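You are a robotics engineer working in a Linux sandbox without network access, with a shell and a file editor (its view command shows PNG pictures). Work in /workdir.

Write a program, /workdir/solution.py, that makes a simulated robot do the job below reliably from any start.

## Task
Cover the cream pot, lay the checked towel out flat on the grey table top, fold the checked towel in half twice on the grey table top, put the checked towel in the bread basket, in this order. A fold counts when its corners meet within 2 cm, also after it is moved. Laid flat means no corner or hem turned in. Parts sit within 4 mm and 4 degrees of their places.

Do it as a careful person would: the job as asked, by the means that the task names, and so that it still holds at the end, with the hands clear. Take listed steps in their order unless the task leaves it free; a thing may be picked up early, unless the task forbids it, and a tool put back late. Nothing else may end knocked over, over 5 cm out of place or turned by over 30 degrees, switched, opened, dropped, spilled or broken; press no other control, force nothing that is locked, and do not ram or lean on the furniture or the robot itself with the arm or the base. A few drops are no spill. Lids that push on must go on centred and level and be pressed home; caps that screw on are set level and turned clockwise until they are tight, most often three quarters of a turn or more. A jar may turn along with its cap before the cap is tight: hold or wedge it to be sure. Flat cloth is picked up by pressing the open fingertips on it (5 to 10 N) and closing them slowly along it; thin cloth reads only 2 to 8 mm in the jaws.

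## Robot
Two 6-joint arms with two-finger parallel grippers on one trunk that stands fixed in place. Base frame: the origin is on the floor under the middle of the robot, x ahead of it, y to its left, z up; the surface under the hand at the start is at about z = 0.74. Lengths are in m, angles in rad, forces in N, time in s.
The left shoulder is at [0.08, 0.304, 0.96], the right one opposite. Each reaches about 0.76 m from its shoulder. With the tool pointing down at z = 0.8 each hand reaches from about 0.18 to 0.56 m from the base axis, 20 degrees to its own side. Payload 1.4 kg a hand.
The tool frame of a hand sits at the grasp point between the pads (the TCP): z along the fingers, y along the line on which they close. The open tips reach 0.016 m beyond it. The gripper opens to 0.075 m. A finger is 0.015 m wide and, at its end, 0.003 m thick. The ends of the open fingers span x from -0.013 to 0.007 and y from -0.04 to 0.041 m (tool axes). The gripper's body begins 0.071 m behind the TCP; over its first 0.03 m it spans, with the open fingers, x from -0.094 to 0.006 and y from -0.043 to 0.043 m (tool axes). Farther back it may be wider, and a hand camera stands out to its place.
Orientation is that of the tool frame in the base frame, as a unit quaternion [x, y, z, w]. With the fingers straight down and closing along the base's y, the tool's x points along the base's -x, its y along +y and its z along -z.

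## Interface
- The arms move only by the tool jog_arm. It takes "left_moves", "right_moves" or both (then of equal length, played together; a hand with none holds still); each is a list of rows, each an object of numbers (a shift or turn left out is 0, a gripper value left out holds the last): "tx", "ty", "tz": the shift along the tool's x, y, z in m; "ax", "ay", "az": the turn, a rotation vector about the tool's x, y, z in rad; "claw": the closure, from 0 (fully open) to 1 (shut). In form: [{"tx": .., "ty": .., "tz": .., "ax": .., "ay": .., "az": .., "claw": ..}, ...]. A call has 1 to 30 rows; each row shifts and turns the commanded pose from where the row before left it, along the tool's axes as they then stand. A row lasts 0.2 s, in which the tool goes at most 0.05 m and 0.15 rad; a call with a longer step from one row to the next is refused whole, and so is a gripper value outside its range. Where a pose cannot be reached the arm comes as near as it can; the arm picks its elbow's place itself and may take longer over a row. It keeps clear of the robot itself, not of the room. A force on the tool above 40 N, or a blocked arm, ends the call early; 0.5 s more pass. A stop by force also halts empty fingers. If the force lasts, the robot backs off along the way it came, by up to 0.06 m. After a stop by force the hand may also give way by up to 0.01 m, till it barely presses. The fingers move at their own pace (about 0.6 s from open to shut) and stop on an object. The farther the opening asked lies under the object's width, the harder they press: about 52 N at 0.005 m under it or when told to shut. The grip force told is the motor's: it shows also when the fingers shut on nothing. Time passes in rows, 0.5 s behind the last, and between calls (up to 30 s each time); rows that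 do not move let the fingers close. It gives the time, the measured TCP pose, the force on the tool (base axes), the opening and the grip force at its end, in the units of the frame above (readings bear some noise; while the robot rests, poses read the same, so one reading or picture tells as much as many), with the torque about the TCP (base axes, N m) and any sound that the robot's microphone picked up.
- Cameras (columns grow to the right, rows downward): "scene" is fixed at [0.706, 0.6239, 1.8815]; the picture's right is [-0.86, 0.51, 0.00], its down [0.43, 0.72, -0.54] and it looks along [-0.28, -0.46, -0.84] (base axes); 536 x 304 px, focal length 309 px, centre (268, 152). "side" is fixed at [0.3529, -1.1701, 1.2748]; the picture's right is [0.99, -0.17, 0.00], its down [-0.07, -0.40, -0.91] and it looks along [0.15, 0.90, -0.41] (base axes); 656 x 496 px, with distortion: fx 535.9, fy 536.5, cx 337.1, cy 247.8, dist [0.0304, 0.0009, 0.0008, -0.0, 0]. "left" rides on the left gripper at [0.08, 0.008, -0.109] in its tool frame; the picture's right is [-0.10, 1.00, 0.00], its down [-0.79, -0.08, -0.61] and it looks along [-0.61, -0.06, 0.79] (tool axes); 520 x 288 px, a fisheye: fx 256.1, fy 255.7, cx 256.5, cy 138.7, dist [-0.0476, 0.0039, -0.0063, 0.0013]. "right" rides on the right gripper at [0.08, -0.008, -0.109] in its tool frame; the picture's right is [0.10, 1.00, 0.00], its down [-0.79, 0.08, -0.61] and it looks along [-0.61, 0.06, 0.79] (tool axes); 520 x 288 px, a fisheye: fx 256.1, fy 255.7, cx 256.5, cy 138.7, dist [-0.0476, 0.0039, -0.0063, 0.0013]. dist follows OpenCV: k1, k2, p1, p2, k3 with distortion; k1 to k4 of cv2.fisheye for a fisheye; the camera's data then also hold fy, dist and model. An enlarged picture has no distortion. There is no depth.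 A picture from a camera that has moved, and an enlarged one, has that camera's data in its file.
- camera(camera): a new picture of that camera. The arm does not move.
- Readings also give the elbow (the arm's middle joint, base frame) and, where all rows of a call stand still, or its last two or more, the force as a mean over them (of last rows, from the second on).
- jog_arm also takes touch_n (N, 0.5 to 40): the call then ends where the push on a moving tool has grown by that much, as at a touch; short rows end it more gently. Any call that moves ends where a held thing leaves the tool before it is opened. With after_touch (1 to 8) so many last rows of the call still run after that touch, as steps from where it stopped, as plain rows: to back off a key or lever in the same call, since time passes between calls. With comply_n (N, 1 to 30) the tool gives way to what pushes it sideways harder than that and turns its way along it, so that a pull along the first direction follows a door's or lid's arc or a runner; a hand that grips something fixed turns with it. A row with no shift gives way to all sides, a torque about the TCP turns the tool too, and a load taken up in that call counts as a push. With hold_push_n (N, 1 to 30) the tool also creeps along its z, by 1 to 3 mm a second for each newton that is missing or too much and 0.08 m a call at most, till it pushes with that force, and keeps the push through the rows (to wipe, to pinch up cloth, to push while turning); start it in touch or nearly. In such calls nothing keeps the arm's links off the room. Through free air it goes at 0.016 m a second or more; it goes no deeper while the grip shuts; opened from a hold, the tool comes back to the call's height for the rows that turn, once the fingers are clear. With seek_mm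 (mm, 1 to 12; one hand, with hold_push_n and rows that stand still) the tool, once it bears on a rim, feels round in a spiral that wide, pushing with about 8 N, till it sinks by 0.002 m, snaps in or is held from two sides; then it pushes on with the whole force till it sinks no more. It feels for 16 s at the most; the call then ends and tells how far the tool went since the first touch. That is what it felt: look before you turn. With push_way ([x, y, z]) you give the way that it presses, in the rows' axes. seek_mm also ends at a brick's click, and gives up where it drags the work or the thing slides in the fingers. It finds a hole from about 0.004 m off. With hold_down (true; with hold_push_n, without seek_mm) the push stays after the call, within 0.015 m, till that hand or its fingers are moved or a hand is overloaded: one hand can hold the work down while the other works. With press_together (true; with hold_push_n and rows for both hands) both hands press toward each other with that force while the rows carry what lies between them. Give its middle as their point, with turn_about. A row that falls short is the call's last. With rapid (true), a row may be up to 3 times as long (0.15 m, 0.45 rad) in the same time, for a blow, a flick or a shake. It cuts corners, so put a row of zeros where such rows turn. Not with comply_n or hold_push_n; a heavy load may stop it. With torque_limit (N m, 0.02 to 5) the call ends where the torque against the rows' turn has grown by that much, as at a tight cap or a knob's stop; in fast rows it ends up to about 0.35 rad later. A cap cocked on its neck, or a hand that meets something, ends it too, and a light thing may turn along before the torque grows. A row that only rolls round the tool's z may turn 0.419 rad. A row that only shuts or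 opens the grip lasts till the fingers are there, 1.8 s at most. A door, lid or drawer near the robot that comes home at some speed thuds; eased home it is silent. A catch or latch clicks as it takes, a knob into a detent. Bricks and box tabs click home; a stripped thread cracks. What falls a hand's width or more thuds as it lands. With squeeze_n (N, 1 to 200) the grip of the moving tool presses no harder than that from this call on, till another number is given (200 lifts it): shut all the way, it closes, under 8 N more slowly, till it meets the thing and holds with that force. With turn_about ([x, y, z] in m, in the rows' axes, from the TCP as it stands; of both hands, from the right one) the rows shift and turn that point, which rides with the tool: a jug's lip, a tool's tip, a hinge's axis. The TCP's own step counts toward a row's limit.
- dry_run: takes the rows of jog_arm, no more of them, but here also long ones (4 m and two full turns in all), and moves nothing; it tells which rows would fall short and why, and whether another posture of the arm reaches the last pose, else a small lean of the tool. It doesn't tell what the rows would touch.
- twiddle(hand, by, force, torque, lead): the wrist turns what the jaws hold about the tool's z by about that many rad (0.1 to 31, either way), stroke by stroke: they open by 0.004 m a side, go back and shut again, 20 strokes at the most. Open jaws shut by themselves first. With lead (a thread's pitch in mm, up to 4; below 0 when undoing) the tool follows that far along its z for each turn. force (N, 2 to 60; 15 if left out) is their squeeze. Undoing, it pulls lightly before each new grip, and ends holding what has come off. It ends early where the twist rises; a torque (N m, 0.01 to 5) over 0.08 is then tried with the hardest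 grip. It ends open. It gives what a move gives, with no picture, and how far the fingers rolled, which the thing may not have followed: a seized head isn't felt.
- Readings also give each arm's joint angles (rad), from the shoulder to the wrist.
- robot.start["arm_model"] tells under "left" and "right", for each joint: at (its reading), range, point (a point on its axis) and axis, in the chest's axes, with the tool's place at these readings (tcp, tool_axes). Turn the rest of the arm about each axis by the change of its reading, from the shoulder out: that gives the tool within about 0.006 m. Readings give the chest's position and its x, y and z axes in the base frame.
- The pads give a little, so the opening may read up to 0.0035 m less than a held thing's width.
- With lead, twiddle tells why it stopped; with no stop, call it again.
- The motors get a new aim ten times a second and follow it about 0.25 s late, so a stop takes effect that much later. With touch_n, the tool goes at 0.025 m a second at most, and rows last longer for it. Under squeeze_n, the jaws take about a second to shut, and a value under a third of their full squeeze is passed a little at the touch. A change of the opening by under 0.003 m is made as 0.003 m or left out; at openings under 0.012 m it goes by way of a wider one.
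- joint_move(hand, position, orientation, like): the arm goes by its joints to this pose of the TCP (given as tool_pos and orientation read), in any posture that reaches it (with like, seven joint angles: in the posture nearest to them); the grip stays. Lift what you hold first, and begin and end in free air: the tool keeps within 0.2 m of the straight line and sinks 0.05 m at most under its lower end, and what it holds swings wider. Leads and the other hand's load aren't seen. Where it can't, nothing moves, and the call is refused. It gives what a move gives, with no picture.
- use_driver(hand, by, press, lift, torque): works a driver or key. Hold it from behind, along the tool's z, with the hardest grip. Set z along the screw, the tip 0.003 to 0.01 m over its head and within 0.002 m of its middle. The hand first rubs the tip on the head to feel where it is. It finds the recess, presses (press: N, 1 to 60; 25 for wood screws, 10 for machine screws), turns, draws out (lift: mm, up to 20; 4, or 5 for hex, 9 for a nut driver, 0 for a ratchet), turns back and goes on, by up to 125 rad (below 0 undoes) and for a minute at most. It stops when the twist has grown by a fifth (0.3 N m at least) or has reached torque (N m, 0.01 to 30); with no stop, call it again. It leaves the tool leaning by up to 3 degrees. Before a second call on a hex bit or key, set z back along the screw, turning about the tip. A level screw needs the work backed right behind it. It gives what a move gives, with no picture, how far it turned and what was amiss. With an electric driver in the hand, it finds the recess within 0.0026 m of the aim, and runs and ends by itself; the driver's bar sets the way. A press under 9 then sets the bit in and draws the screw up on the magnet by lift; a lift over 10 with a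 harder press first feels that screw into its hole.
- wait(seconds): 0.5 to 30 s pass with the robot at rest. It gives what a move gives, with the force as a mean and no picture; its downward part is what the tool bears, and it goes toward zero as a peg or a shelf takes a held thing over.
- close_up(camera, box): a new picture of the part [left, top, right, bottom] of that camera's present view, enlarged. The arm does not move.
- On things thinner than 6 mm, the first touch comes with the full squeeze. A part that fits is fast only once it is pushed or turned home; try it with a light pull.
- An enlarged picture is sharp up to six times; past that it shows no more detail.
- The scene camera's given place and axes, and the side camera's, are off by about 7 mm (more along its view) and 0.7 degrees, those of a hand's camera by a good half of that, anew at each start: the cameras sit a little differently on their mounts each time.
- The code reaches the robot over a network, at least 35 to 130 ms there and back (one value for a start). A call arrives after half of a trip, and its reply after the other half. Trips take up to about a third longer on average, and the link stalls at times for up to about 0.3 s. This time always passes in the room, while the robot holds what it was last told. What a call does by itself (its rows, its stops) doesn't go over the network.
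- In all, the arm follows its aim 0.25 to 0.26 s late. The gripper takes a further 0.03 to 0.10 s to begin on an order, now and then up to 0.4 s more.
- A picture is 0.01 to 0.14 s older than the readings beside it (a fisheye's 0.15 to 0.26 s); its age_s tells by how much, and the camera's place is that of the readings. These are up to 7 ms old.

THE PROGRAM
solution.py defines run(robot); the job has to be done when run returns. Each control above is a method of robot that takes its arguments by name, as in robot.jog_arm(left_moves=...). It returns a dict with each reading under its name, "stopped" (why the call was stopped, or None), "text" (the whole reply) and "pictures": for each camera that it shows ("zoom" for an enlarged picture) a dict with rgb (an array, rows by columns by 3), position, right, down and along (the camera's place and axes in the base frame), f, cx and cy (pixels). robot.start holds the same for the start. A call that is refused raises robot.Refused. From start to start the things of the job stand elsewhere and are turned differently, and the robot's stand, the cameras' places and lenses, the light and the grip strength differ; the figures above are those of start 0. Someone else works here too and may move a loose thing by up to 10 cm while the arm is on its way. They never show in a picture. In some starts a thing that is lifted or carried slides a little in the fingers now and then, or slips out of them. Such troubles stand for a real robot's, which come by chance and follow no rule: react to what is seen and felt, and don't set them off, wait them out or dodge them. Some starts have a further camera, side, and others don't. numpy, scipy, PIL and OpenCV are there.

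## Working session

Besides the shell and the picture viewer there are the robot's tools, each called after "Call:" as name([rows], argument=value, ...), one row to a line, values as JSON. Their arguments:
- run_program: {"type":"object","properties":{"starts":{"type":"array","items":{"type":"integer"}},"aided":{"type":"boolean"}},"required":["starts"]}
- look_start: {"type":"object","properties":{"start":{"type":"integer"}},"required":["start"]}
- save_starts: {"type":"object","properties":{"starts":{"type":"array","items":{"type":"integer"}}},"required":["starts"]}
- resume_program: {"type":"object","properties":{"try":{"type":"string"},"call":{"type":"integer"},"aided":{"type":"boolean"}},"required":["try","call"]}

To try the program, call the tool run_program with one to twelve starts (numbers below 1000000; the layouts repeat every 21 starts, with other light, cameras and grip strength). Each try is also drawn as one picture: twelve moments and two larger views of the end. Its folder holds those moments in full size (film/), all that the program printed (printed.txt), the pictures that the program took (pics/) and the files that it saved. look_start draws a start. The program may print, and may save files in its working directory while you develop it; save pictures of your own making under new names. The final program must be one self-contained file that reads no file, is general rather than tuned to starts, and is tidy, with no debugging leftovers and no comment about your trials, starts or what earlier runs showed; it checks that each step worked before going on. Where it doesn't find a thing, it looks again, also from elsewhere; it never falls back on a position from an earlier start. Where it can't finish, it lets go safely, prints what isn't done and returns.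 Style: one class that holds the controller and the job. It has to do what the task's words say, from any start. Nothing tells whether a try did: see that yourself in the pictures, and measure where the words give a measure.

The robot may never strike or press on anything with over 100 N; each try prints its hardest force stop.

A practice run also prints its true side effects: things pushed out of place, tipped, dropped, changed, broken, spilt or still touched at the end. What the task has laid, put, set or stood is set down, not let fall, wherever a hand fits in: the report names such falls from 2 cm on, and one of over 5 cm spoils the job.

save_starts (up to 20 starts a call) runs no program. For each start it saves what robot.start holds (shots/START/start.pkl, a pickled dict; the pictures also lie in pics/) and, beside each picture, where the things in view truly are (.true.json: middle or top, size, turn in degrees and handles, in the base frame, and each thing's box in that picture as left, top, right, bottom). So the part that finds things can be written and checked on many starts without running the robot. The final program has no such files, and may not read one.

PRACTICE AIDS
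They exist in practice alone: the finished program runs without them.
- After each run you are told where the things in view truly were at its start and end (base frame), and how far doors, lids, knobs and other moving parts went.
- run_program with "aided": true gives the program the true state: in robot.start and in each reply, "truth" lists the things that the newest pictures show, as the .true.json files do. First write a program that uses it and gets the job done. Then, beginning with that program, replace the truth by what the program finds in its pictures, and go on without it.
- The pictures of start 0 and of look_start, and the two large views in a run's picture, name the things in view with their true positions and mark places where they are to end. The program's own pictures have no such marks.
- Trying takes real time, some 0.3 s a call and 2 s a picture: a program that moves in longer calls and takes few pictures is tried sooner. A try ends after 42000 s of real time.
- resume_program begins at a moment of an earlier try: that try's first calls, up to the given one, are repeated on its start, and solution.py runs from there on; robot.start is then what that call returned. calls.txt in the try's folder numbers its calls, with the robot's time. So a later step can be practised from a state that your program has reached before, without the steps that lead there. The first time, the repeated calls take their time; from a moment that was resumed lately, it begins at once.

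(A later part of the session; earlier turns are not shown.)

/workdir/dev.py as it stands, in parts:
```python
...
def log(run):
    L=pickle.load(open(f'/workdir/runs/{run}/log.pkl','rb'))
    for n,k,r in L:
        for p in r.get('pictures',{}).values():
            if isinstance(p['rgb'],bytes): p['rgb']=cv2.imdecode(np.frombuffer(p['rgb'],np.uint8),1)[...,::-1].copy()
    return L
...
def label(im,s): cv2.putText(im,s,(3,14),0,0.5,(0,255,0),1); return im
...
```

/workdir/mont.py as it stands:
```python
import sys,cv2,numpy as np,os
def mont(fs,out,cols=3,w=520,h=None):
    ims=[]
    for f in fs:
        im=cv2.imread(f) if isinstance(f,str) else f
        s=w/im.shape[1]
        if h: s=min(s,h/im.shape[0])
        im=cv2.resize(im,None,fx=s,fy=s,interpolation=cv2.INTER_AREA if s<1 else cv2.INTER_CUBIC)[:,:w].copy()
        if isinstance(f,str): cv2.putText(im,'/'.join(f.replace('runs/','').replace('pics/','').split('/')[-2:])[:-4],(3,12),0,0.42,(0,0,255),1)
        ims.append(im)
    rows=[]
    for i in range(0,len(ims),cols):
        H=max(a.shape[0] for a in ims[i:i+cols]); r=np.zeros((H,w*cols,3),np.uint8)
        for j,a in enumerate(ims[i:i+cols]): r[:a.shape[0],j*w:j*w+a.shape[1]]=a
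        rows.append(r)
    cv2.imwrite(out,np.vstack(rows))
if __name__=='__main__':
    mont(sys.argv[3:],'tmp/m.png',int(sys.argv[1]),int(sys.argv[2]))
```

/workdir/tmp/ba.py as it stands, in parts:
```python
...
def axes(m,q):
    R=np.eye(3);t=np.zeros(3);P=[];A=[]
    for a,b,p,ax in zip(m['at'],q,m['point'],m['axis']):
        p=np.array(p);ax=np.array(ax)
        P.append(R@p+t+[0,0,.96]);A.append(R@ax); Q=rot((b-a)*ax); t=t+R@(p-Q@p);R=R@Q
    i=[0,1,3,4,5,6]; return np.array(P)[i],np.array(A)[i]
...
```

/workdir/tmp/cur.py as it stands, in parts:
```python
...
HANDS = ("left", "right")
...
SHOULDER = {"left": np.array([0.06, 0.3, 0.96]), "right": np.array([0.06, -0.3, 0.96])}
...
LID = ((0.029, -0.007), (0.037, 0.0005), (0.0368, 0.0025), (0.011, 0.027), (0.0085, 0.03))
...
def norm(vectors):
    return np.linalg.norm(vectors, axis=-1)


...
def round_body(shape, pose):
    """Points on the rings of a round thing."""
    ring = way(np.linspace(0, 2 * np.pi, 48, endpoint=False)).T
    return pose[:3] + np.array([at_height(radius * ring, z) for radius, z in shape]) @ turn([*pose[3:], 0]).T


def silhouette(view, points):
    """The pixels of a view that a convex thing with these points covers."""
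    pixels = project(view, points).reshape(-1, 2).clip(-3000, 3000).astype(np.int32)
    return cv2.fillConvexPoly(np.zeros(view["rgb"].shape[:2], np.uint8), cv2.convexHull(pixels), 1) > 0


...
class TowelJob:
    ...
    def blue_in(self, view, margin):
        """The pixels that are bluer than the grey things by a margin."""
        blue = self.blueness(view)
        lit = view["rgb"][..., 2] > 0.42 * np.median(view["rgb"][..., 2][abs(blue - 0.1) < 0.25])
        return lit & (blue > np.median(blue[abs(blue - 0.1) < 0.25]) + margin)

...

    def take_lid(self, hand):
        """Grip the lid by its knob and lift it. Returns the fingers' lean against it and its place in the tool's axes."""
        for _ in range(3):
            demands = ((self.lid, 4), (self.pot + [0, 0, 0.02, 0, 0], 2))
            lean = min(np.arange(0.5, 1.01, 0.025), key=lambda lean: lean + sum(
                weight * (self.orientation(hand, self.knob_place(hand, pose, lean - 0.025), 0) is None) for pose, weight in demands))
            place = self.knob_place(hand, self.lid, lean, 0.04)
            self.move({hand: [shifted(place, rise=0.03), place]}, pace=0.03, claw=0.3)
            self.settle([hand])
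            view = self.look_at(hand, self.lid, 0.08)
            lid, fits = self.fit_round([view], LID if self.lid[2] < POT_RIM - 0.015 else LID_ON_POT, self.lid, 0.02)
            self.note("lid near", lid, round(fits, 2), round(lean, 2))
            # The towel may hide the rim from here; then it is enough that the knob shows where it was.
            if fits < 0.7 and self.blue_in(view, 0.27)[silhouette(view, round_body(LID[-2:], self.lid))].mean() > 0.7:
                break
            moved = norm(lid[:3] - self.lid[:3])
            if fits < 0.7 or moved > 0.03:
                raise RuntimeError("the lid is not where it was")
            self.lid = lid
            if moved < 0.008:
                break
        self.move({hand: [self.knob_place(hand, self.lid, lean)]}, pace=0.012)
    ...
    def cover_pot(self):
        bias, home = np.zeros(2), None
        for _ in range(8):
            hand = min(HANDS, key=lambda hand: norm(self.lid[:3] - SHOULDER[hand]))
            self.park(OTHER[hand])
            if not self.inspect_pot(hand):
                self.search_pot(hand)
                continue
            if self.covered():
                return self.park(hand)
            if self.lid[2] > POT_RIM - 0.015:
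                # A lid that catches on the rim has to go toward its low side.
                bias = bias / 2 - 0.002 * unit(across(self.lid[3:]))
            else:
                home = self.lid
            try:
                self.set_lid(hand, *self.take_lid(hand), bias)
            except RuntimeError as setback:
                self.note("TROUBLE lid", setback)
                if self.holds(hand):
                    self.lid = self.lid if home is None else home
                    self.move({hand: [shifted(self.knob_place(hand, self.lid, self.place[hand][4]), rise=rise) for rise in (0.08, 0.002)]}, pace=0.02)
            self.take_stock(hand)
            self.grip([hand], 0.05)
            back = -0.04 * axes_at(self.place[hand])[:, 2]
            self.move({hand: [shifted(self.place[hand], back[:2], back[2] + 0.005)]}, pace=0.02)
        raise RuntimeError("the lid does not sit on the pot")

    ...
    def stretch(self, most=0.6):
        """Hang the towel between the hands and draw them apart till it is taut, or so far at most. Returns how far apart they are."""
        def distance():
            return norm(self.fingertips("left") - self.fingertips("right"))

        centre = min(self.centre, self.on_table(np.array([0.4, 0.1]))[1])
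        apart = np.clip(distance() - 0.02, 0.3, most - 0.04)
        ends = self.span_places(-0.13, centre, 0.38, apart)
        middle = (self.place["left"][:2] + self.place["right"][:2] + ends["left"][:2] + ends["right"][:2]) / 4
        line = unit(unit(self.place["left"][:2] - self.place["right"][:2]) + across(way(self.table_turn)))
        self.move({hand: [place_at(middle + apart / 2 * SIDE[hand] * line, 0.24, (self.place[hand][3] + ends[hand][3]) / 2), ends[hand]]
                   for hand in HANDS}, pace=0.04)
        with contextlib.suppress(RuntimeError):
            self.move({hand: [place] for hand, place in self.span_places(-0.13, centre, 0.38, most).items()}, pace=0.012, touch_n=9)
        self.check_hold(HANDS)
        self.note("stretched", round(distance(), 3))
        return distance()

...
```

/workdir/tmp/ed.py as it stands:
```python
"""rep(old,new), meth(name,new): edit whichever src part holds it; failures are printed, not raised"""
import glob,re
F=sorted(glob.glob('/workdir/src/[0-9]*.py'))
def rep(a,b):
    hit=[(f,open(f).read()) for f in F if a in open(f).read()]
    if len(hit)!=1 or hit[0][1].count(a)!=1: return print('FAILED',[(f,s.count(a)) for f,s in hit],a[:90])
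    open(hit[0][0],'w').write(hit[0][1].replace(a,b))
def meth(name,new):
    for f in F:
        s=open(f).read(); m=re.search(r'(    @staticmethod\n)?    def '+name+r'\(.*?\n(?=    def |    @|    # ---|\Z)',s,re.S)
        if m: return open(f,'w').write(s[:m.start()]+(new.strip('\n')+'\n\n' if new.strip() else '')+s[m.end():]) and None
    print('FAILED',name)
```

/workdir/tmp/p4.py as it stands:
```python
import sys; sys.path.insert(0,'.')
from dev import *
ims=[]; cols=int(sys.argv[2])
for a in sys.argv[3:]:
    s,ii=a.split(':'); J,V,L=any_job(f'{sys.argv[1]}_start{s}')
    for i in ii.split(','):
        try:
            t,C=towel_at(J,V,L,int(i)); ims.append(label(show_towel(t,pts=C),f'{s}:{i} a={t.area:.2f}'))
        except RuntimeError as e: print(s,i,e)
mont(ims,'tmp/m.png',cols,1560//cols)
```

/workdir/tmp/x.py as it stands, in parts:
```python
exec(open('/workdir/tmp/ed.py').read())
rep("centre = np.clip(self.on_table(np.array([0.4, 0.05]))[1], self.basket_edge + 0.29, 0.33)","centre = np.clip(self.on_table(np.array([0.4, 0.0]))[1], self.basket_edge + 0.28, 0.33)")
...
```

View /workdir/tmp/m.png

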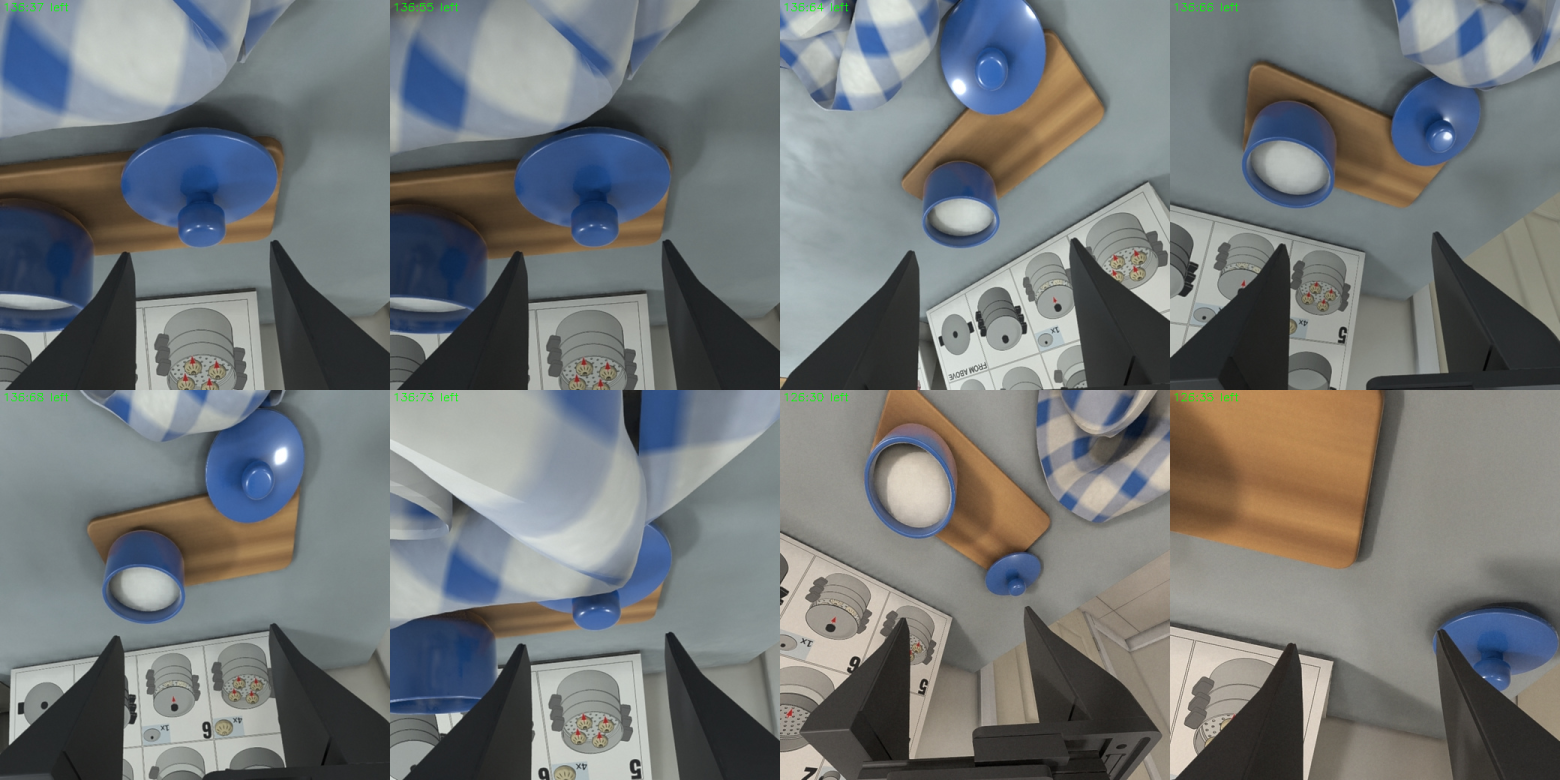

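```bash
cd /workdir; export OMP_NUM_THREADS=1; cat > tmp/t1.py <<'E'
exec(open('/workdir/tmp/ed.py').read())
rep('''    def take_lid(self, hand):
        """Grip the lid by its knob and lift it. Returns the fingers' lean against it and its place in the tool's axes."""''','''    def take_lid(self, hand, seen_twice):
        """Grip the lid by its knob and lift it. Returns the fingers' lean against it and its place in the tool's axes."""''')
rep('''            # The towel may hide the rim from here; then it is enough that the knob shows where it was.
            if fits < 0.7 and self.blue_in(view, 0.27)[silhouette(view, round_body(LID[-2:], self.lid))].mean() > 0.7:''','''            # The towel may hide the lid from here; then it is enough that the knob shows, or that two inspections agree.
            if fits < 0.7 and (seen_twice or self.blue_in(view, 0.27)[silhouette(view, round_body(LID[-2:], self.lid))].mean() > 0.7):''')
rep('''        bias, home = np.zeros(2), None
        for _ in range(8):
            hand = min(HANDS, key=lambda hand: norm(self.lid[:3] - SHOULDER[hand]))
''','''        bias, home = np.zeros(2), None
        for attempt in range(10):
            hand, before = min(HANDS, key=lambda hand: norm(self.lid[:3] - SHOULDER[hand])), self.lid
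''')
rep("*self.take_lid(hand), bias)","*self.take_lid(hand, attempt and norm((self.lid - before)[:3]) < 0.005), bias)")
E
python3 tmp/t1.py; python3 tmp/p4.py 061 4 126:154,207,237,301 128:133,204 130:143,196 133:203 138:144 143:144 145:318; for s in 126 128 130 133 138 143 145 131 141 142 146; do echo "== $s"; grep -h "corner \|stretched\|LAY\|ROUND\|shot \|TROUBLE" runs/061_start$s/out.txt | sed 's/\[\([0-9]*\) [0-9]*s [0-9]*r\]/\1/; s/np.float[0-9]*(\([^)]*\))/\1/g; s/\[[-0-9. ]*\]//; s/ROUND.*/\n/' | tr -d '\r' | awk 'BEGIN{ORS=" | "} {if($0=="") printf "\n"; else print}' | sed 's/corner left/L/g; s/corner right/R/g; s/stretched /s/g; s/shot //g' | head -5 | cut -c1-330; done
```

```text
== 126
35 TROUBLE lid the lid is not where it was | 84  | 
96 tail | 104 R  0.6 | 115 tail | 118 L  -0.49 | 125 s0.561 | 132 apex | 135 L  -0.5 | 142 s0.442 | 142 LAY 0.442 toward | 154  | 
157 L  0.08 | 167 tail | 170 R  0.35 | 177 s0.414 | 184 apex | 187 R  -0.09 | 195 s0.42 | 195 LAY 0.42 toward | 207  | 
209 R  -0.83 | 218 L  0.52 | 225 s0.407 | 225 LAY 0.407 toward | 237  | 
250 tail | 258 R  -1.23 | 269 tail | 272 L  0.88 | 279 s0.547 | 286 apex | 289 L  -1.04 | 289 TROUBLE the towel lies out of reach | 301  | 
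== 128
71  | 
84 tail | 92 R  0.63 | 103 tail | 106 L  0.66 | 113 s0.466 | 120 apex | 121 TROUBLE the towel's corner is not in view | 133  | 
146 tail | 154 R  0.28 | 165 tail | 168 L  0.59 | 175 s0.583 | 182 apex | 185 L  0.8 | 192 s0.427 | 192 LAY 0.427 toward | 204  | 
207 L  0.18 | 218 tail | 221 R  -0.8 | 228 s0.578 | 235 apex | 238 R  0.88 | 246 s0.431 | 246 LAY 0.431 toward | 258  | 
260 R  0.35 | 269 L  0.74 | 276 s0.43 | 276 LAY 0.43 away | 288  | 
== 130
72  | 
84 tail | 92 R  0.83 | 103 tail | 106 L  0.31 | 113 s0.47 | 120 apex | 123 L  0 | 131 s0.396 | 131 LAY 0.396 toward | 143  | 
146 L  0.37 | 157 tail | 160 R  0.17 | 167 s0.582 | 174 apex | 177 R  0.83 | 184 s0.44 | 184 LAY 0.44 toward | 196  | 
199 R  0.56 | 210 tail | 213 L  -0.3 | 221 s0.498 | 228 apex | 231 L  0 | 239 s0.425 | 239 LAY 0.425 toward | 251  | 
253 L  0.6 | 261 R  0.74 | 269 s0.438 | 269 LAY 0.438 away | 281  | 
== 133
74  | 
86 tail | 94 R  0 | 102 R  0 | 110 R  -0.38 | 121 tail | 124 L  0.2 | 132 L  0.48 | 139 s0.57 | 146 apex | 149 L  0 | 156 s0.545 | 162 tail | 165 L  -0.65 | 173 s0.511 | 180 apex | 183 L  0 | 191 s0.394 | 191 LAY 0.394 toward | 203  | 
206 R  0.56 | 217 tail | 220 L  0.5 | 227 s0.581 | 234 apex | 237 L  0.86 | 245 s0.436 | 245 LAY 0.436 toward | 257  | 
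259 R  0.55 | 268 L  0.84 | 276 s0.442 | 276 LAY 0.442 away | 
== 138
72  | 
85 tail | 93 R  0.09 | 104 tail | 107 L  0.71 | 114 s0.58 | 121 apex | 124 L  0.33 | 132 s0.403 | 132 LAY 0.403 toward | 144  | 
147 L  0.61 | 157 tail | 160 R  -0.7 | 167 s0.505 | 174 apex | 177 R  0 | 185 s0.326 | 191 tail | 194 R  0.23 | 202 s0.584 | 209 apex | 212 R  -0.92 | 219 s0.394 | 219 LAY 0.394 toward | 231  | 
233 R  0.78 | 241 L  0.76 | 248 s0.432 | 248 LAY 0.432 away | 260  | 
262 R  -0.69 | 270 L  0.85 | 278 s0.434 | 278 LAY 0.434 toward | 290  | 
== 143
71  | 
84 tail | 92 R  0 | 103 tail | 106 L  0.62 | 114 s0.576 | 121 apex | 124 L  0.86 | 132 s0.429 | 132 LAY 0.429 toward | 144  | 
147 L  0.84 | 158 tail | 161 R  -0.85 | 168 s0.55 | 175 apex | 178 R  0 | 186 s0.447 | 192 tail | 195 R  0.85 | 203 s0.543 | 210 apex | 213 R  0 | 221 R  0.6 | 229 s0.576 | 236 apex | 239 L  0.85 | 247 s0.431 | 247 LAY 0.431 toward | 259  | 
261 R  0.59 | 270 L  0.7 | 278 s0.427 | 278 LAY 0.427 away | 290  | 
292 R  0.48 | 300 L  0.14 | 307 s0.426 | 307 LAY 0.426 toward | 319  | 
== 145
72  | 
84 tail | 92 R  0.78 | 102 tail | 105 L  -1.4 | 112 s0.515 | 119 apex | 122 L  -0.22 | 129 s0.445 | 135 tail | 138 L  -0.54 | 146 s0.564 | 153 apex | 156 L  -1.07 | 164 s0.447 | 170 tail | 173 L  -0.23 | 181 s0.548 | 188 apex | 191 L  -0.49 | 198 TROUBLE the towel has slipped from the jaws | 215  | 
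227 tail | 235 R  -0.16 | 245 tail | 248 L  0.34 | 255 s0.514 | 262 apex | 265 L  -0.96 | 272 s0.45 | 278 tail | 281 L  0.41 | 289 s0.524 | 296 apex | 299 L  -0.29 | 306 s0.44 | 306 LAY 0.44 toward | 318  | 
320 R  0.25 | 329 L  0.89 | 337 s0.422 | 337 LAY 0.422 toward | 349  | 
351 R  -0.41 | 359 L  -0.64 | 366 s0.42 | 366 LAY 0.42 toward | 378  | 
== 131
72  | 
84 tail | 92 R  0.73 | 102 tail | 105 L  0.34 | 112 s0.547 | 119 apex | 122 L  0.35 | 130 s0.426 | 130 LAY 0.426 toward | 142  | 
144 R  0.88 | 153 L  0.52 | 161 s0.44 | 161 LAY 0.44 away | 306  | 
318 tail | 326 L  -0.75 | 326 TROUBLE the towel lies out of reach | 337  | 
349 tail | 355 TROUBLE the towel lies out of reach | 366  | 
== 141
75  | 
87 tail | 95 R  0.64 | 105 tail | 108 L  0.76 | 115 s0.579 | 122 apex | 125 L  0.64 | 132 s0.412 | 132 LAY 0.412 toward | 144  | 
146 R  0.8 | 154 L  0.82 | 161 s0.427 | 161 LAY 0.427 away | 317  | 
330 tail | 337 L  0 | 348 tail | 351 R  0.15 | 358 s0.293 | 365 apex | 366 TROUBLE the towel's corner is not in view | 378  | 
391 tail | 399 R  0.42 | 410 tail | 413 L  0.18 | 420 s0.411 | 427 apex | 430 L  -0.01 | 437 s0.439 | 437 LAY 0.439 toward | 449  | 
== 142
73  | 
85 tail | 93 R  0.8 | 104 tail | 107 L  -0.18 | 115 s0.497 | 122 apex | 125 L  0.8 | 133 s0.442 | 133 LAY 0.442 toward | 145  | 
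147 R  0.6 | 155 L  0.79 | 162 s0.438 | 162 LAY 0.438 away | 306  | 
318 tail | 326 L  0 | 337 tail | 338 TROUBLE the towel lies out of reach | 355  | 
367 tail | 375 R  0 | 386 tail | 389 L  -0.6 | 397 s0.427 | 404 apex | 407 L  0.6 | 415 s0.416 | 415 LAY 0.416 toward | 427  | 
== 146
74  | 
87 tail | 95 R  0.64 | 105 tail | 108 L  0.15 | 116 s0.553 | 123 apex | 126 L  0.04 | 133 s0.417 | 133 LAY 0.417 toward | 145  | 
157  | 
304  | 
316 tail | 324 L  0 | 335 tail | 336 TROUBLE the towel lies out of reach | 353  | 
```

View /workdir/tmp/m.png

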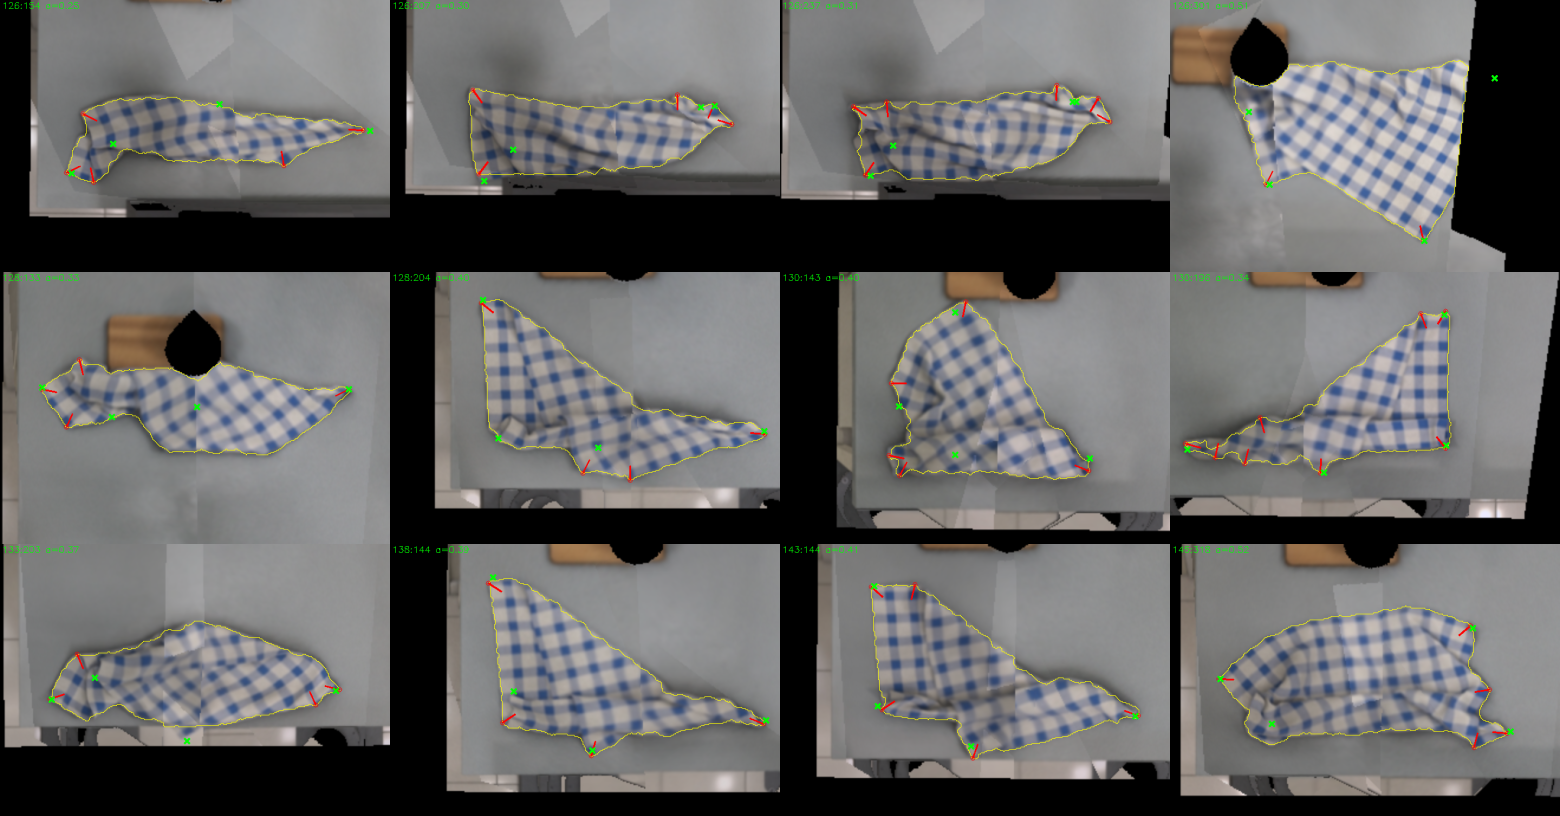

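```bash
cd /workdir; export OMP_NUM_THREADS=1; for s in 143 142; do awk '/FLAT/{f=1} f' runs/061_start$s/out.txt | sed 's/np.float[0-9]*(\([^)]*\))/\1/g' | grep -v "setting\|\] left\|\] right" | cut -c1-250 | head -32; done; grep -h -B3 "FLAT" runs/061_start143/out.txt | cut -c1-200; cat tmp/yy.py; python3 tmp/yy.py 061_start143 5 349 432
```

```text
[349 598s 5454r] FLAT
[349 598s 5454r] aim [0, -2, -3, -2, -1, -1, 3]
[356 606s 5485r] misses {'left': -2.4, 'right': -6.4}
[363 612s 5567r] misses {'right': 0.8}
[368 622s 5733r] pinched {'left': 0.0026, 'right': 0.0029}
[370 622s 5737r] RIDGE [0.0026, 0.0029] [array([0.426, 0.287, 0.752]), array([ 0.395, -0.154,  0.756])]
[370 622s 5737r]  towel [[0.255, -0.163, 0.741], [0.289, 0.309, 0.747], [0.575, 0.298, 0.741], [0.548, -0.165, 0.743]] 0.89 0.772
[371 624s 5754r] shot2 lifted gaps [[0, -10, -1], [-16, -2, 0], [-35, -467, -4], [51, 459, 3]] at [[387, -168, 757], [422, 299, 761], [438, 301, 761], [387, -158, 758]] [[429, 287, 906], [399, -153, 907]]
[374 627s 5784r] shot2 hangs gaps [[-2, -9, -2], [-20, -2, 2], [14, -466, -5], [4, 459, 1]] at [[557, -184, 772], [543, 282, 777], [563, 284, 775], [559, -175, 774]] [[555, 267, 917], [554, -168, 917]]
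[377 631s 5839r] shot2 down gaps [[-1, -7, -2], [-36, -2, 0], [37, -473, 3], [-2, 468, -5]] at [[480, -187, 744], [443, 286, 741], [479, 288, 741], [481, -180, 746]] [[333, 271, 763], [327, -169, 766]]
[386 639s 5881r] FOLDED 0.537 [17. 12.] WORST 36 GAP [[-1, -5, 0], [-36, -2, 0], [39, -471, 6], [-4, 468, -6]]
[387 639s 5883r] aim [3, 3, 2, 2, 2, 2, 3]
[394 651s 5914r] misses {'right': -2.8}
[398 660s 6043r] pinched {'right': 0.0046}
[399 660s 6045r] RIDGE [0.0046] [array([0.325, 0.047, 0.747])]
[399 660s 6045r]  towel [[0.466, -0.178, 0.746], [0.429, 0.276, 0.741], [0.465, 0.278, 0.741], [0.466, -0.171, 0.746]] 0.48 0.768
[401 664s 6076r] shot2 aside gaps [[-1, -7, -1], [-36, -2, 0], [25, -445, 5], [10, 440, -6]] at [[454, -169, 746], [429, 276, 741], [465, 278, 741], [455, -162, 747]] [[333, 54, 772]]
[403 667s 6105r] hem [-20. -18.] [-9.314 14.889] [0.47  0.053 0.74  0.    0.1   0.   ] {'left': -0.004464241970365546, 'right': 0.0042283624641963335}
[410 673s 6167r] RIDGE [0.0386] [array([0.448, 0.057, 0.742])]
[410 673s 6167r]  towel [[0.454, -0.169, 0.746], [0.429, 0.276, 0.741], [0.465, 0.278, 0.741], [0.455, -0.162, 0.747]] 0.46 0.775
[411 675s 6184r] shot2 gripped 0.0041 gaps [[1, -6, 0], [-36, 1, 0], [26, -408, 6], [11, 401, -6]] at [[469, -146, 747], [443, 262, 741], [479, 261, 741], [468, -140, 747]] [[448, 57, 742], [332, 53, 772]]
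[414 679s 6230r] shot2 tilted gaps [[14, 2, -4], [-33, -29, -20], [32, 17, 17], [15, 14, -1]] at [[530, 107, 842], [498, 90, 825], [531, 119, 845], [516, 105, 846]] [[422, 103, 1019], [315, 107, 980]]
[420 688s 6330r] shot2 hangs gaps [[13, 3, -1], [-33, -28, -23], [34, 16, 19], [12, 15, 3]] at [[477, 450, 832], [443, 434, 813], [476, 462, 836], [464, 447, 833]] [[363, 431, 1006]]
[423 694s 6409r] shot2 drawn gaps [[3, 2, 0], [-36, 11, -6], [43, -11, -4], [-4, 2, 10]] at [[499, 260, 741], [456, 271, 745], [492, 260, 751], [496, 258, 741]] [[413, 72, 765]]
[432 704s 6461r] FOLDED 0.273 [16.7 12.1] WORST 44 GAP [[3, 2, 1], [-36, 11, -6], [43, -11, -3], [-4, 2, 10]]
[441 718s 6495r] basket [ 0.434 -0.594 -0.23 ] True
[441 718s 6495r]   ERR [-6.999 -7.664 -0.159]
[446 729s 6538r] scooped 0.0032
[450 736s 6625r] shot2 drawn gaps [[2, 1, -2], [-29, 14, -21], [31, -31, 14], [0, 18, 5]] at [[775, -521, 759], [744, -490, 745], [773, -504, 766], [773, -522, 761]] [[619, -504, 886]]
[453 739s 6665r] shot2 drawn gaps [[10, -5, 0], [10, 32, 1], [-16, -45, -2], [16, 8, 1]] at [[596, -770, 741], [612, -725, 743], [602, -757, 742], [586, -765, 741]] [[530, -676, 900]]
[456 743s 6734r] shot2 drawn gaps [[2, -2, 1], [11, 30, -6], [-19, -42, -1], [10, 10, 8]] at [[520, -708, 748], [539, -666, 749], [528, -696, 755], [518, -706, 747]] [[372, -577, 772]]
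[461 750s 6799r] FOLDED 0.289 [22.1 20. ] WORST 46 GAP [[2, -1, 1], [10, 30, -6], [-18, -42, -1], [10, 11, 8]]
[174 264s 2142r] FLAT
[174 264s 2142r] aim [1, 0, 0, -3, 0, -1, -2]
[181 275s 2183r] misses {'left': -0.6, 'right': -1.6}
[187 286s 2312r] pinched {'left': 0.0029, 'right': 0.0026}
[189 286s 2315r] RIDGE [0.0029, 0.0026] [array([0.394, 0.479, 0.753]), array([0.421, 0.034, 0.746])]
[189 286s 2315r]  towel [[0.28, 0.011, 0.747], [0.258, 0.484, 0.743], [0.552, 0.504, 0.745], [0.572, 0.027, 0.741]] 0.91 0.769
[190 288s 2331r] shot2 lifted gaps [[-20, -2, 0], [-2, -5, 6], [-8, -472, -12], [-10, 475, 6]] at [[407, 22, 751], [415, 494, 763], [417, 499, 757], [427, 24, 751]] [[398, 480, 906], [424, 36, 902]]
[193 291s 2360r] shot2 hangs gaps [[-20, 0, -4], [-1, -4, 4], [-18, -472, -4], [-1, 476, -4]] at [[540, -104, 772], [558, 368, 776], [559, 372, 772], [560, -104, 776]] [[555, 354, 919], [555, -91, 922]]
[196 295s 2414r] shot2 down gaps [[-6, -2, 0], [-2, -4, -7], [-7, -475, -3], [3, 477, 10]] at [[474, -110, 741], [481, 365, 744], [483, 369, 751], [480, -108, 741]] [[329, 353, 764], [330, -90, 768]]
[205 306s 2467r] FOLDED 0.533 [15.5 11.1] WORST 6 GAP [[-6, -2, 0], [-2, -3, -7], [-9, -476, -3], [5, 477, 10]]
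[206 306s 2469r] aim [2, 2, 3, 3, 4, 4, 4]
[213 318s 2511r] misses {'right': 0.4}
[217 323s 2576r] pinched {'right': 0.0033}
[218 323s 2578r] RIDGE [0.0033] [array([0.328, 0.131, 0.748])]
[218 323s 2578r]  towel [[0.454, -0.103, 0.741], [0.465, 0.358, 0.744], [0.467, 0.361, 0.751], [0.459, -0.101, 0.741]] 0.48 0.761
[220 327s 2612r] shot2 aside gaps [[-5, -2, 0], [-2, -3, -7], [-23, -448, -3], [20, 449, 10]] at [[442, -92, 741], [465, 356, 744], [467, 359, 751], [447, -90, 741]] [[333, 132, 774]]
[222 330s 2639r] hem [-12. -13.] [-11.612  11.646] [ 0.466  0.134  0.74  -0.01   0.     0.   ] {'left': -0.001287523717315886, 'right': 0.0060201229916927446}
[229 336s 2694r] RIDGE [0.0378] [array([0.451, 0.134, 0.747])]
[229 336s 2694r]  towel [[0.442, -0.092, 0.741], [0.465, 0.356, 0.744], [0.467, 0.359, 0.751], [0.447, -0.09, 0.741]] 0.47 0.776
[230 337s 2704r] shot2 gripped 0.0033 gaps [[-4, -1, -1], [-3, -1, -6], [-16, -436, -2], [15, 436, 7]] at [[450, -83, 741], [466, 353, 743], [469, 354, 749], [454, -82, 742]] [[450, 135, 746], [333, 132, 773]]
[233 340s 2749r] shot2 tilted gaps [[1, 5, -11], [-21, -1, -15], [22, -11, 9], [0, 17, -5]] at [[539, 183, 823], [517, 194, 814], [538, 195, 829], [538, 178, 834]] [[427, 183, 1021], [316, 182, 976]]
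[239 350s 2851r] shot2 hangs gaps [[-4, 10, -9], [-18, -37, -24], [19, 3, 6], [-5, 44, 9]] at [[461, 663, 807], [442, 660, 801], [460, 697, 825], [465, 653, 816]] [[359, 627, 1008]]
[243 359s 3004r] shot2 drawn gaps [[-2, 10, 5], [-29, 9, -8], [30, -1, -17], [-3, 2, 30]] at [[534, 284, 746], [504, 285, 763], [533, 276, 771], [536, 274, 741]] [[439, 81, 763]]
[252 368s 3073r] FOLDED 0.265 [18.4 11.2] WORST 34 GAP [[-2, 11, 5], [-29, 9, -8], [30, -1, -17], [-3, 3, 30]]
[261 381s 3113r] basket [ 0.438 -0.324 -0.351] True
[261 381s 3113r]   ERR [-2.    -2.168 -0.096]
[267 392s 3180r] scooped 0.0031
[271 398s 3276r] shot2 drawn gaps [[1, 11, 4], [-24, 12, -5], [24, -18, -13], [1, 17, 22]] at [[763, -233, 745], [739, -215, 758], [763, -227, 763], [762, -244, 741]] [[631, -262, 876]]
[274 401s 3319r] shot2 drawn gaps [[10, 5, 5], [1, 28, -5], [-3, -15, -8], [12, -8, 18]] at [[627, -463, 746], [630, -448, 754], [629, -476, 759], [617, -468, 741]] [[520, -414, 891]]
[277 404s 3363r] shot2 drawn gaps [[7, 1, 4], [8, 10, -8], [-5, -6, 0], [4, -3, 12]] at [[498, -447, 750], [503, -441, 750], [495, -451, 758], [491, -448, 746]] [[375, -301, 779]]
[282 412s 3413r] FOLDED 0.282 [14.5 19.8] WORST 14 GAP [[7, 1, 4], [8, 11, -7], [-5, -6, 0], [4, -4, 11]]
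[283 412s 3415r] in basket -0.013622155409777612
[349 598s 5454r]  towel [[0.238, -0.161, 0.741], [0.275, 0.311, 0.747], [0.582, 0.3, 0.741], [0.566, -0.155, 0.741]] 0.95 0.762
[349 598s 5454r] flat? 1.013 [ 0.012 -0.006 -0.006  0.02 ] [0.006 0.015 0.008 0.031] [ 0.005 -0.005 -0.341 -0.305]
[349 598s 5454r]   TRUE sides [328. 473. 307. 455.] z [1. 7. 1. 1.] x [-337. -304.    3.   -9.]
[349 598s 5454r] FLAT
"""yy.py RUN_START COLS [from [to]]: all fixed-camera zooms and plain hand pictures"""
import sys; sys.path.insert(0,'.')
from dev import *
ims=[]; cols=int(sys.argv[2]); lo,hi=(list(map(int,sys.argv[3:]))+[0,9999][len(sys.argv)-3:])
for run in sys.argv[1].split(','):
  for i,(n,k,r) in enumerate(log(run)):
    if lo<=i<=hi and (n=='close_up' and k['camera'] not in S.HANDS or n=='camera' and k['camera'] in S.HANDS):
        im=r['pictures']['zoom' if n=='close_up' else k['camera']]['rgb'][...,::-1].copy()
        if n=='camera': im=im[:,70:450].copy()
        ims.append(label(im,str(i)))
mont(ims,'tmp/m.png',cols,1560//cols)
```

View /workdir/tmp/m.png

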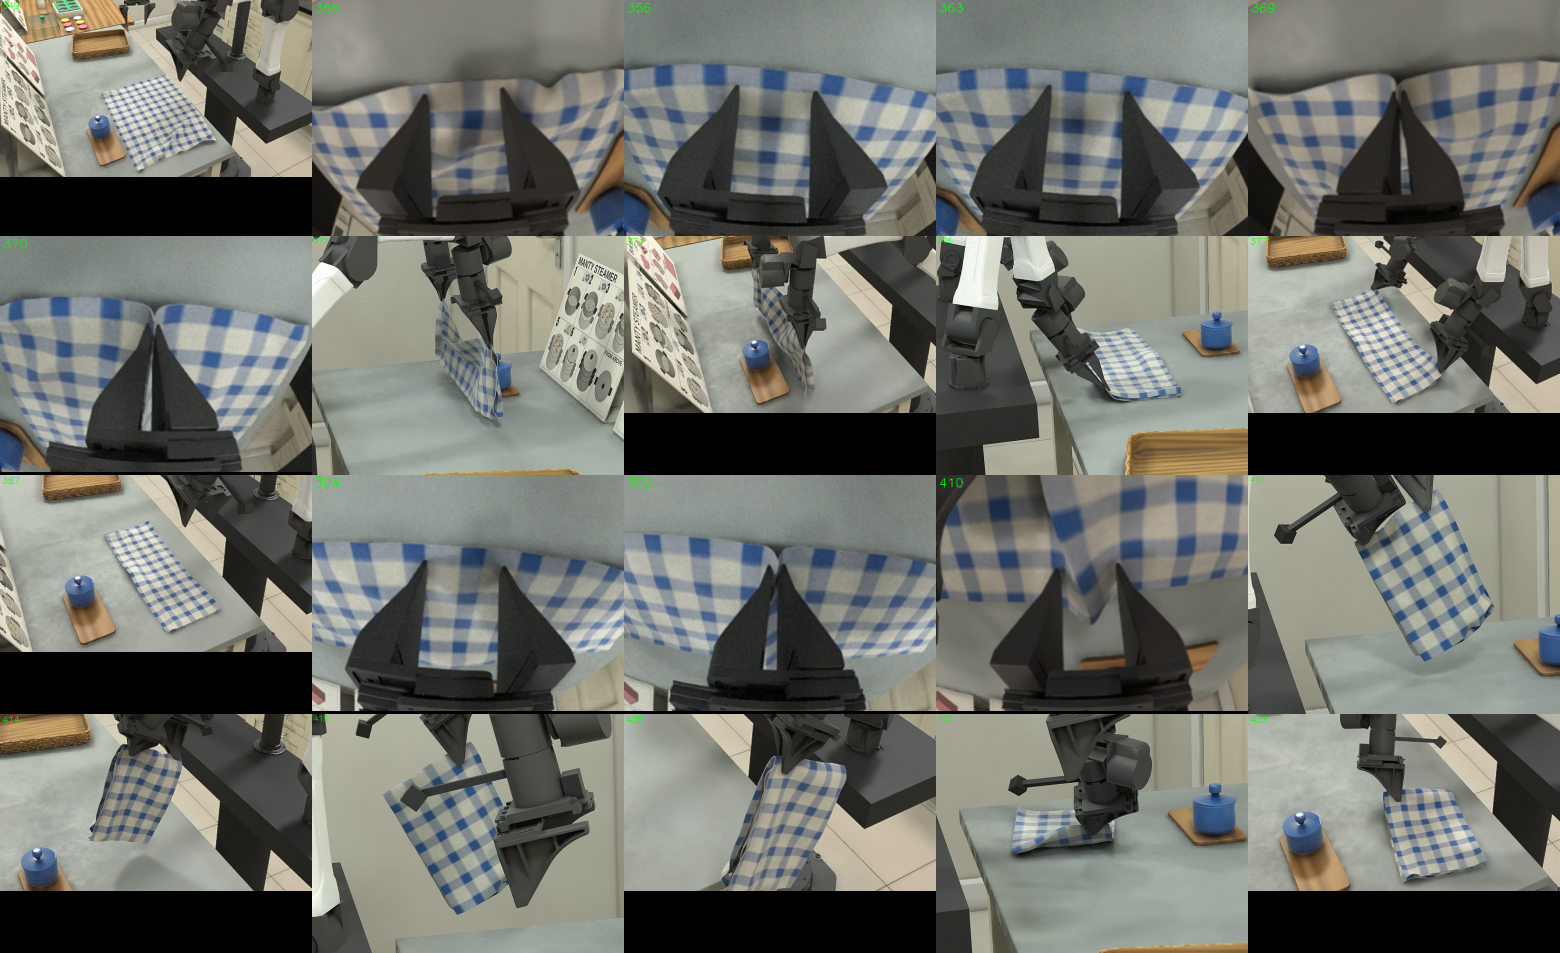

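```bash
cd /workdir; export OMP_NUM_THREADS=1; cat > tmp/cu.py <<'E'
import re,sys,glob,numpy as np
for f in sorted(glob.glob(f'runs/{sys.argv[1]}_start*/out.txt')):
    L=[l for l in open(f)]; s=re.search(r'start(\d+)',f)[1]; order=None
    for i,l in enumerate(L):
        if re.search(r'\] FLAT',l):
            t=[q for q in L[:i] if ']  towel' in q][-1]; C=np.array(eval(t[t.index('[['):t.index(']]')+2]))*1000
            near=np.argsort(C[:,0]); nl,nr=sorted(near[:2],key=lambda k:-C[k,1]); fl,fr=sorted(near[2:],key=lambda k:-C[k,1]); order=[nl,nr,fl,fr]
            print(s,'order',[int(k) for k in order],'z',(C[order,2]-740).round().astype(int))
        m=re.search(r'shot2 (\w+) gaps .* at (\[\[.*?\]\]) (\[.*\])',l)
        if m and order is not None and m[1] in('hangs','down','tilted','drawn'):
            C=np.array(eval(m[2]))[order]; H=np.array(eval(m[3]))
            if len(H)==2 and m[1] in('hangs','down'): print('   ',m[1],'dx',(C[:,0]-H[[0,1,0,1],0]),'dz',C[:,2]-(H[[0,1,0,1],2] if m[1]=='hangs' else 740),'dy',C[:,1]-H[[0,1,0,1],1])
            elif len(H) and (m[1]=='tilted' or m[1]=='drawn' and H[0,1]>-.15e3): print('   ',m[1],'rel',(C-C.mean(0)).round().astype(int).T.tolist())
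E
python3 tmp/cu.py 061; python3 - <<'E'
import sys,re; sys.path.insert(0,'.')
from dev import *
ims=[]
for s in (142,131,141,146,130,128):
    L=log(f'061_start{s}'); c=[int(l[1:].split()[0]) for l in open(f'runs/061_start{s}/out.txt') if 'FOLDED' in l]
    for j in (c[0]+1,c[1]+1):
        p=L[j][2]['pictures']['zoom']; ims.append(label(p['rgb'][...,::-1].copy(),f'{s}:{j}'))
mont(ims,'tmp/m.png',4,390)
E
```

```text
128 order [2, 3, 1, 0] z [6 1 1 1]
    hangs dx [-1 -2  5  8] dz [-147 -146 -146 -144] dy [25 -7 20 -9]
    down dx [151 151 154 153] dz [1 1 5 4] dy [ 21 -15  19 -15]
    tilted rel [[-4, 3, -9, 10], [2, -4, 4, -1], [-8, -4, 0, 12]]
    drawn rel [[0, -3, 0, 3], [4, 6, -2, -8], [-1, -2, 5, -3]]
130 order [1, 0, 2, 3] z [ 1  1 12 12]
    hangs dx [-22 -10   2   8] dz [-148 -145 -147 -149] dy [ 15 -10  17  -4]
    down dx [147 148 150 155] dz [ 1 12  5 11] dy [ 3 -6 13 -5]
    tilted rel [[-4, 4, -6, 6], [4, -12, 31, -24], [-8, -3, 0, 10]]
    drawn rel [[-4, 4, 0, 2], [8, 2, -2, -8], [0, -6, 10, -4]]
131 order [1, 0, 2, 3] z [1 4 1 1]
    hangs dx [ 6  5 20  6] dz [-145 -147 -146 -143] dy [  7 -21  14 -12]
    down dx [147 152 151 155] dz [1 1 2 1] dy [ 11 -16  19 -12]
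    tilted rel [[-17, 16, -2, 4], [13, -20, 30, -22], [-10, -2, 5, 6]]
    drawn rel [[-12, 6, 5, 0], [6, 3, -4, -4], [5, -6, 11, -11]]
133 order [2, 3, 1, 0] z [6 3 2 2]
    hangs dx [-9 -3  3  3] dz [-144 -149 -141 -147] dy [ 11  -3  10 -10]
    down dx [144 149 147 154] dz [1 1 3 5] dy [15 -3 13 -7]
    tilted rel [[7, 10, -39, 23], [-2, -7, 23, -14], [-6, -2, -4, 12]]
    drawn rel [[0, -5, 1, 5], [6, 4, -1, -8], [2, 0, 2, -2]]
138 order [2, 3, 1, 0] z [ 4 16  1  9]
    hangs dx [-9 -5 -6 16] dz [-148 -141 -145 -148] dy [ 14 -11   9 -18]
    down dx [152 146 158 152] dz [3 1 2 8] dy [ 13 -24  10 -27]
    tilted rel [[6, 9, -37, 21], [-4, -10, 26, -12], [-6, -2, -5, 14]]
    drawn rel [[0, -2, 0, 4], [5, 5, -5, -4], [3, 1, 1, -5]]
141 order [1, 0, 2, 3] z [1 4 1 4]
    hangs dx [ -4 -11  -3   6] dz [-146 -150 -151 -153] dy [ 22 -24  24 -21]
    down dx [152 151 155 154] dz [1 1 2 2] dy [ 25 -21  29 -19]
    tilted rel [[-14, 8, 0, 5], [7, -11, 17, -14], [-10, -2, 4, 8]]
    drawn rel [[-12, 4, 4, 4], [6, 3, -2, -6], [8, -7, 9, -10]]
142 order [1, 0, 2, 3] z [2 8 6 2]
    hangs dx [  3 -15   4   5] dz [-143 -150 -147 -146] dy [ 14 -13  18 -13]
    down dx [152 144 154 150] dz [ 4  1 11  1] dy [ 12 -20  16 -18]
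    tilted rel [[-16, 6, 5, 5], [6, -4, 8, -10], [-11, -2, 4, 9]]
    drawn rel [[-23, 7, 6, 9], [5, 4, -4, -6], [8, -9, 16, -14]]
143 order [1, 0, 2, 3] z [7 1 1 1]
    hangs dx [-12   3   8   5] dz [-140 -145 -142 -143] dy [ 15 -16  17  -7]
    down dx [110 153 146 154] dz [1 4 1 6] dy [ 15 -18  17 -11]
    tilted rel [[-21, 11, 12, -3], [-15, 2, 14, 0], [-14, 2, 6, 6]]
    drawn rel [[-30, 13, 6, 10], [9, -2, -2, -4], [0, -4, 6, -4]]
146 order [1, 0, 2, 3] z [1 1 1 1]
    hangs dx [-6  9  5 11] dz [-149 -149 -149 -148] dy [ 18 -14  22 -13]
    down dx [146 151 151 153] dz [1 4 3 5] dy [ 17 -19  18 -18]
    tilted rel [[-10, 4, 0, 7], [11, -14, 15, -11], [-12, -1, 2, 12]]
    drawn rel [[-9, 5, 1, 3], [8, 2, -2, -8], [0, -4, 6, -4]]
```

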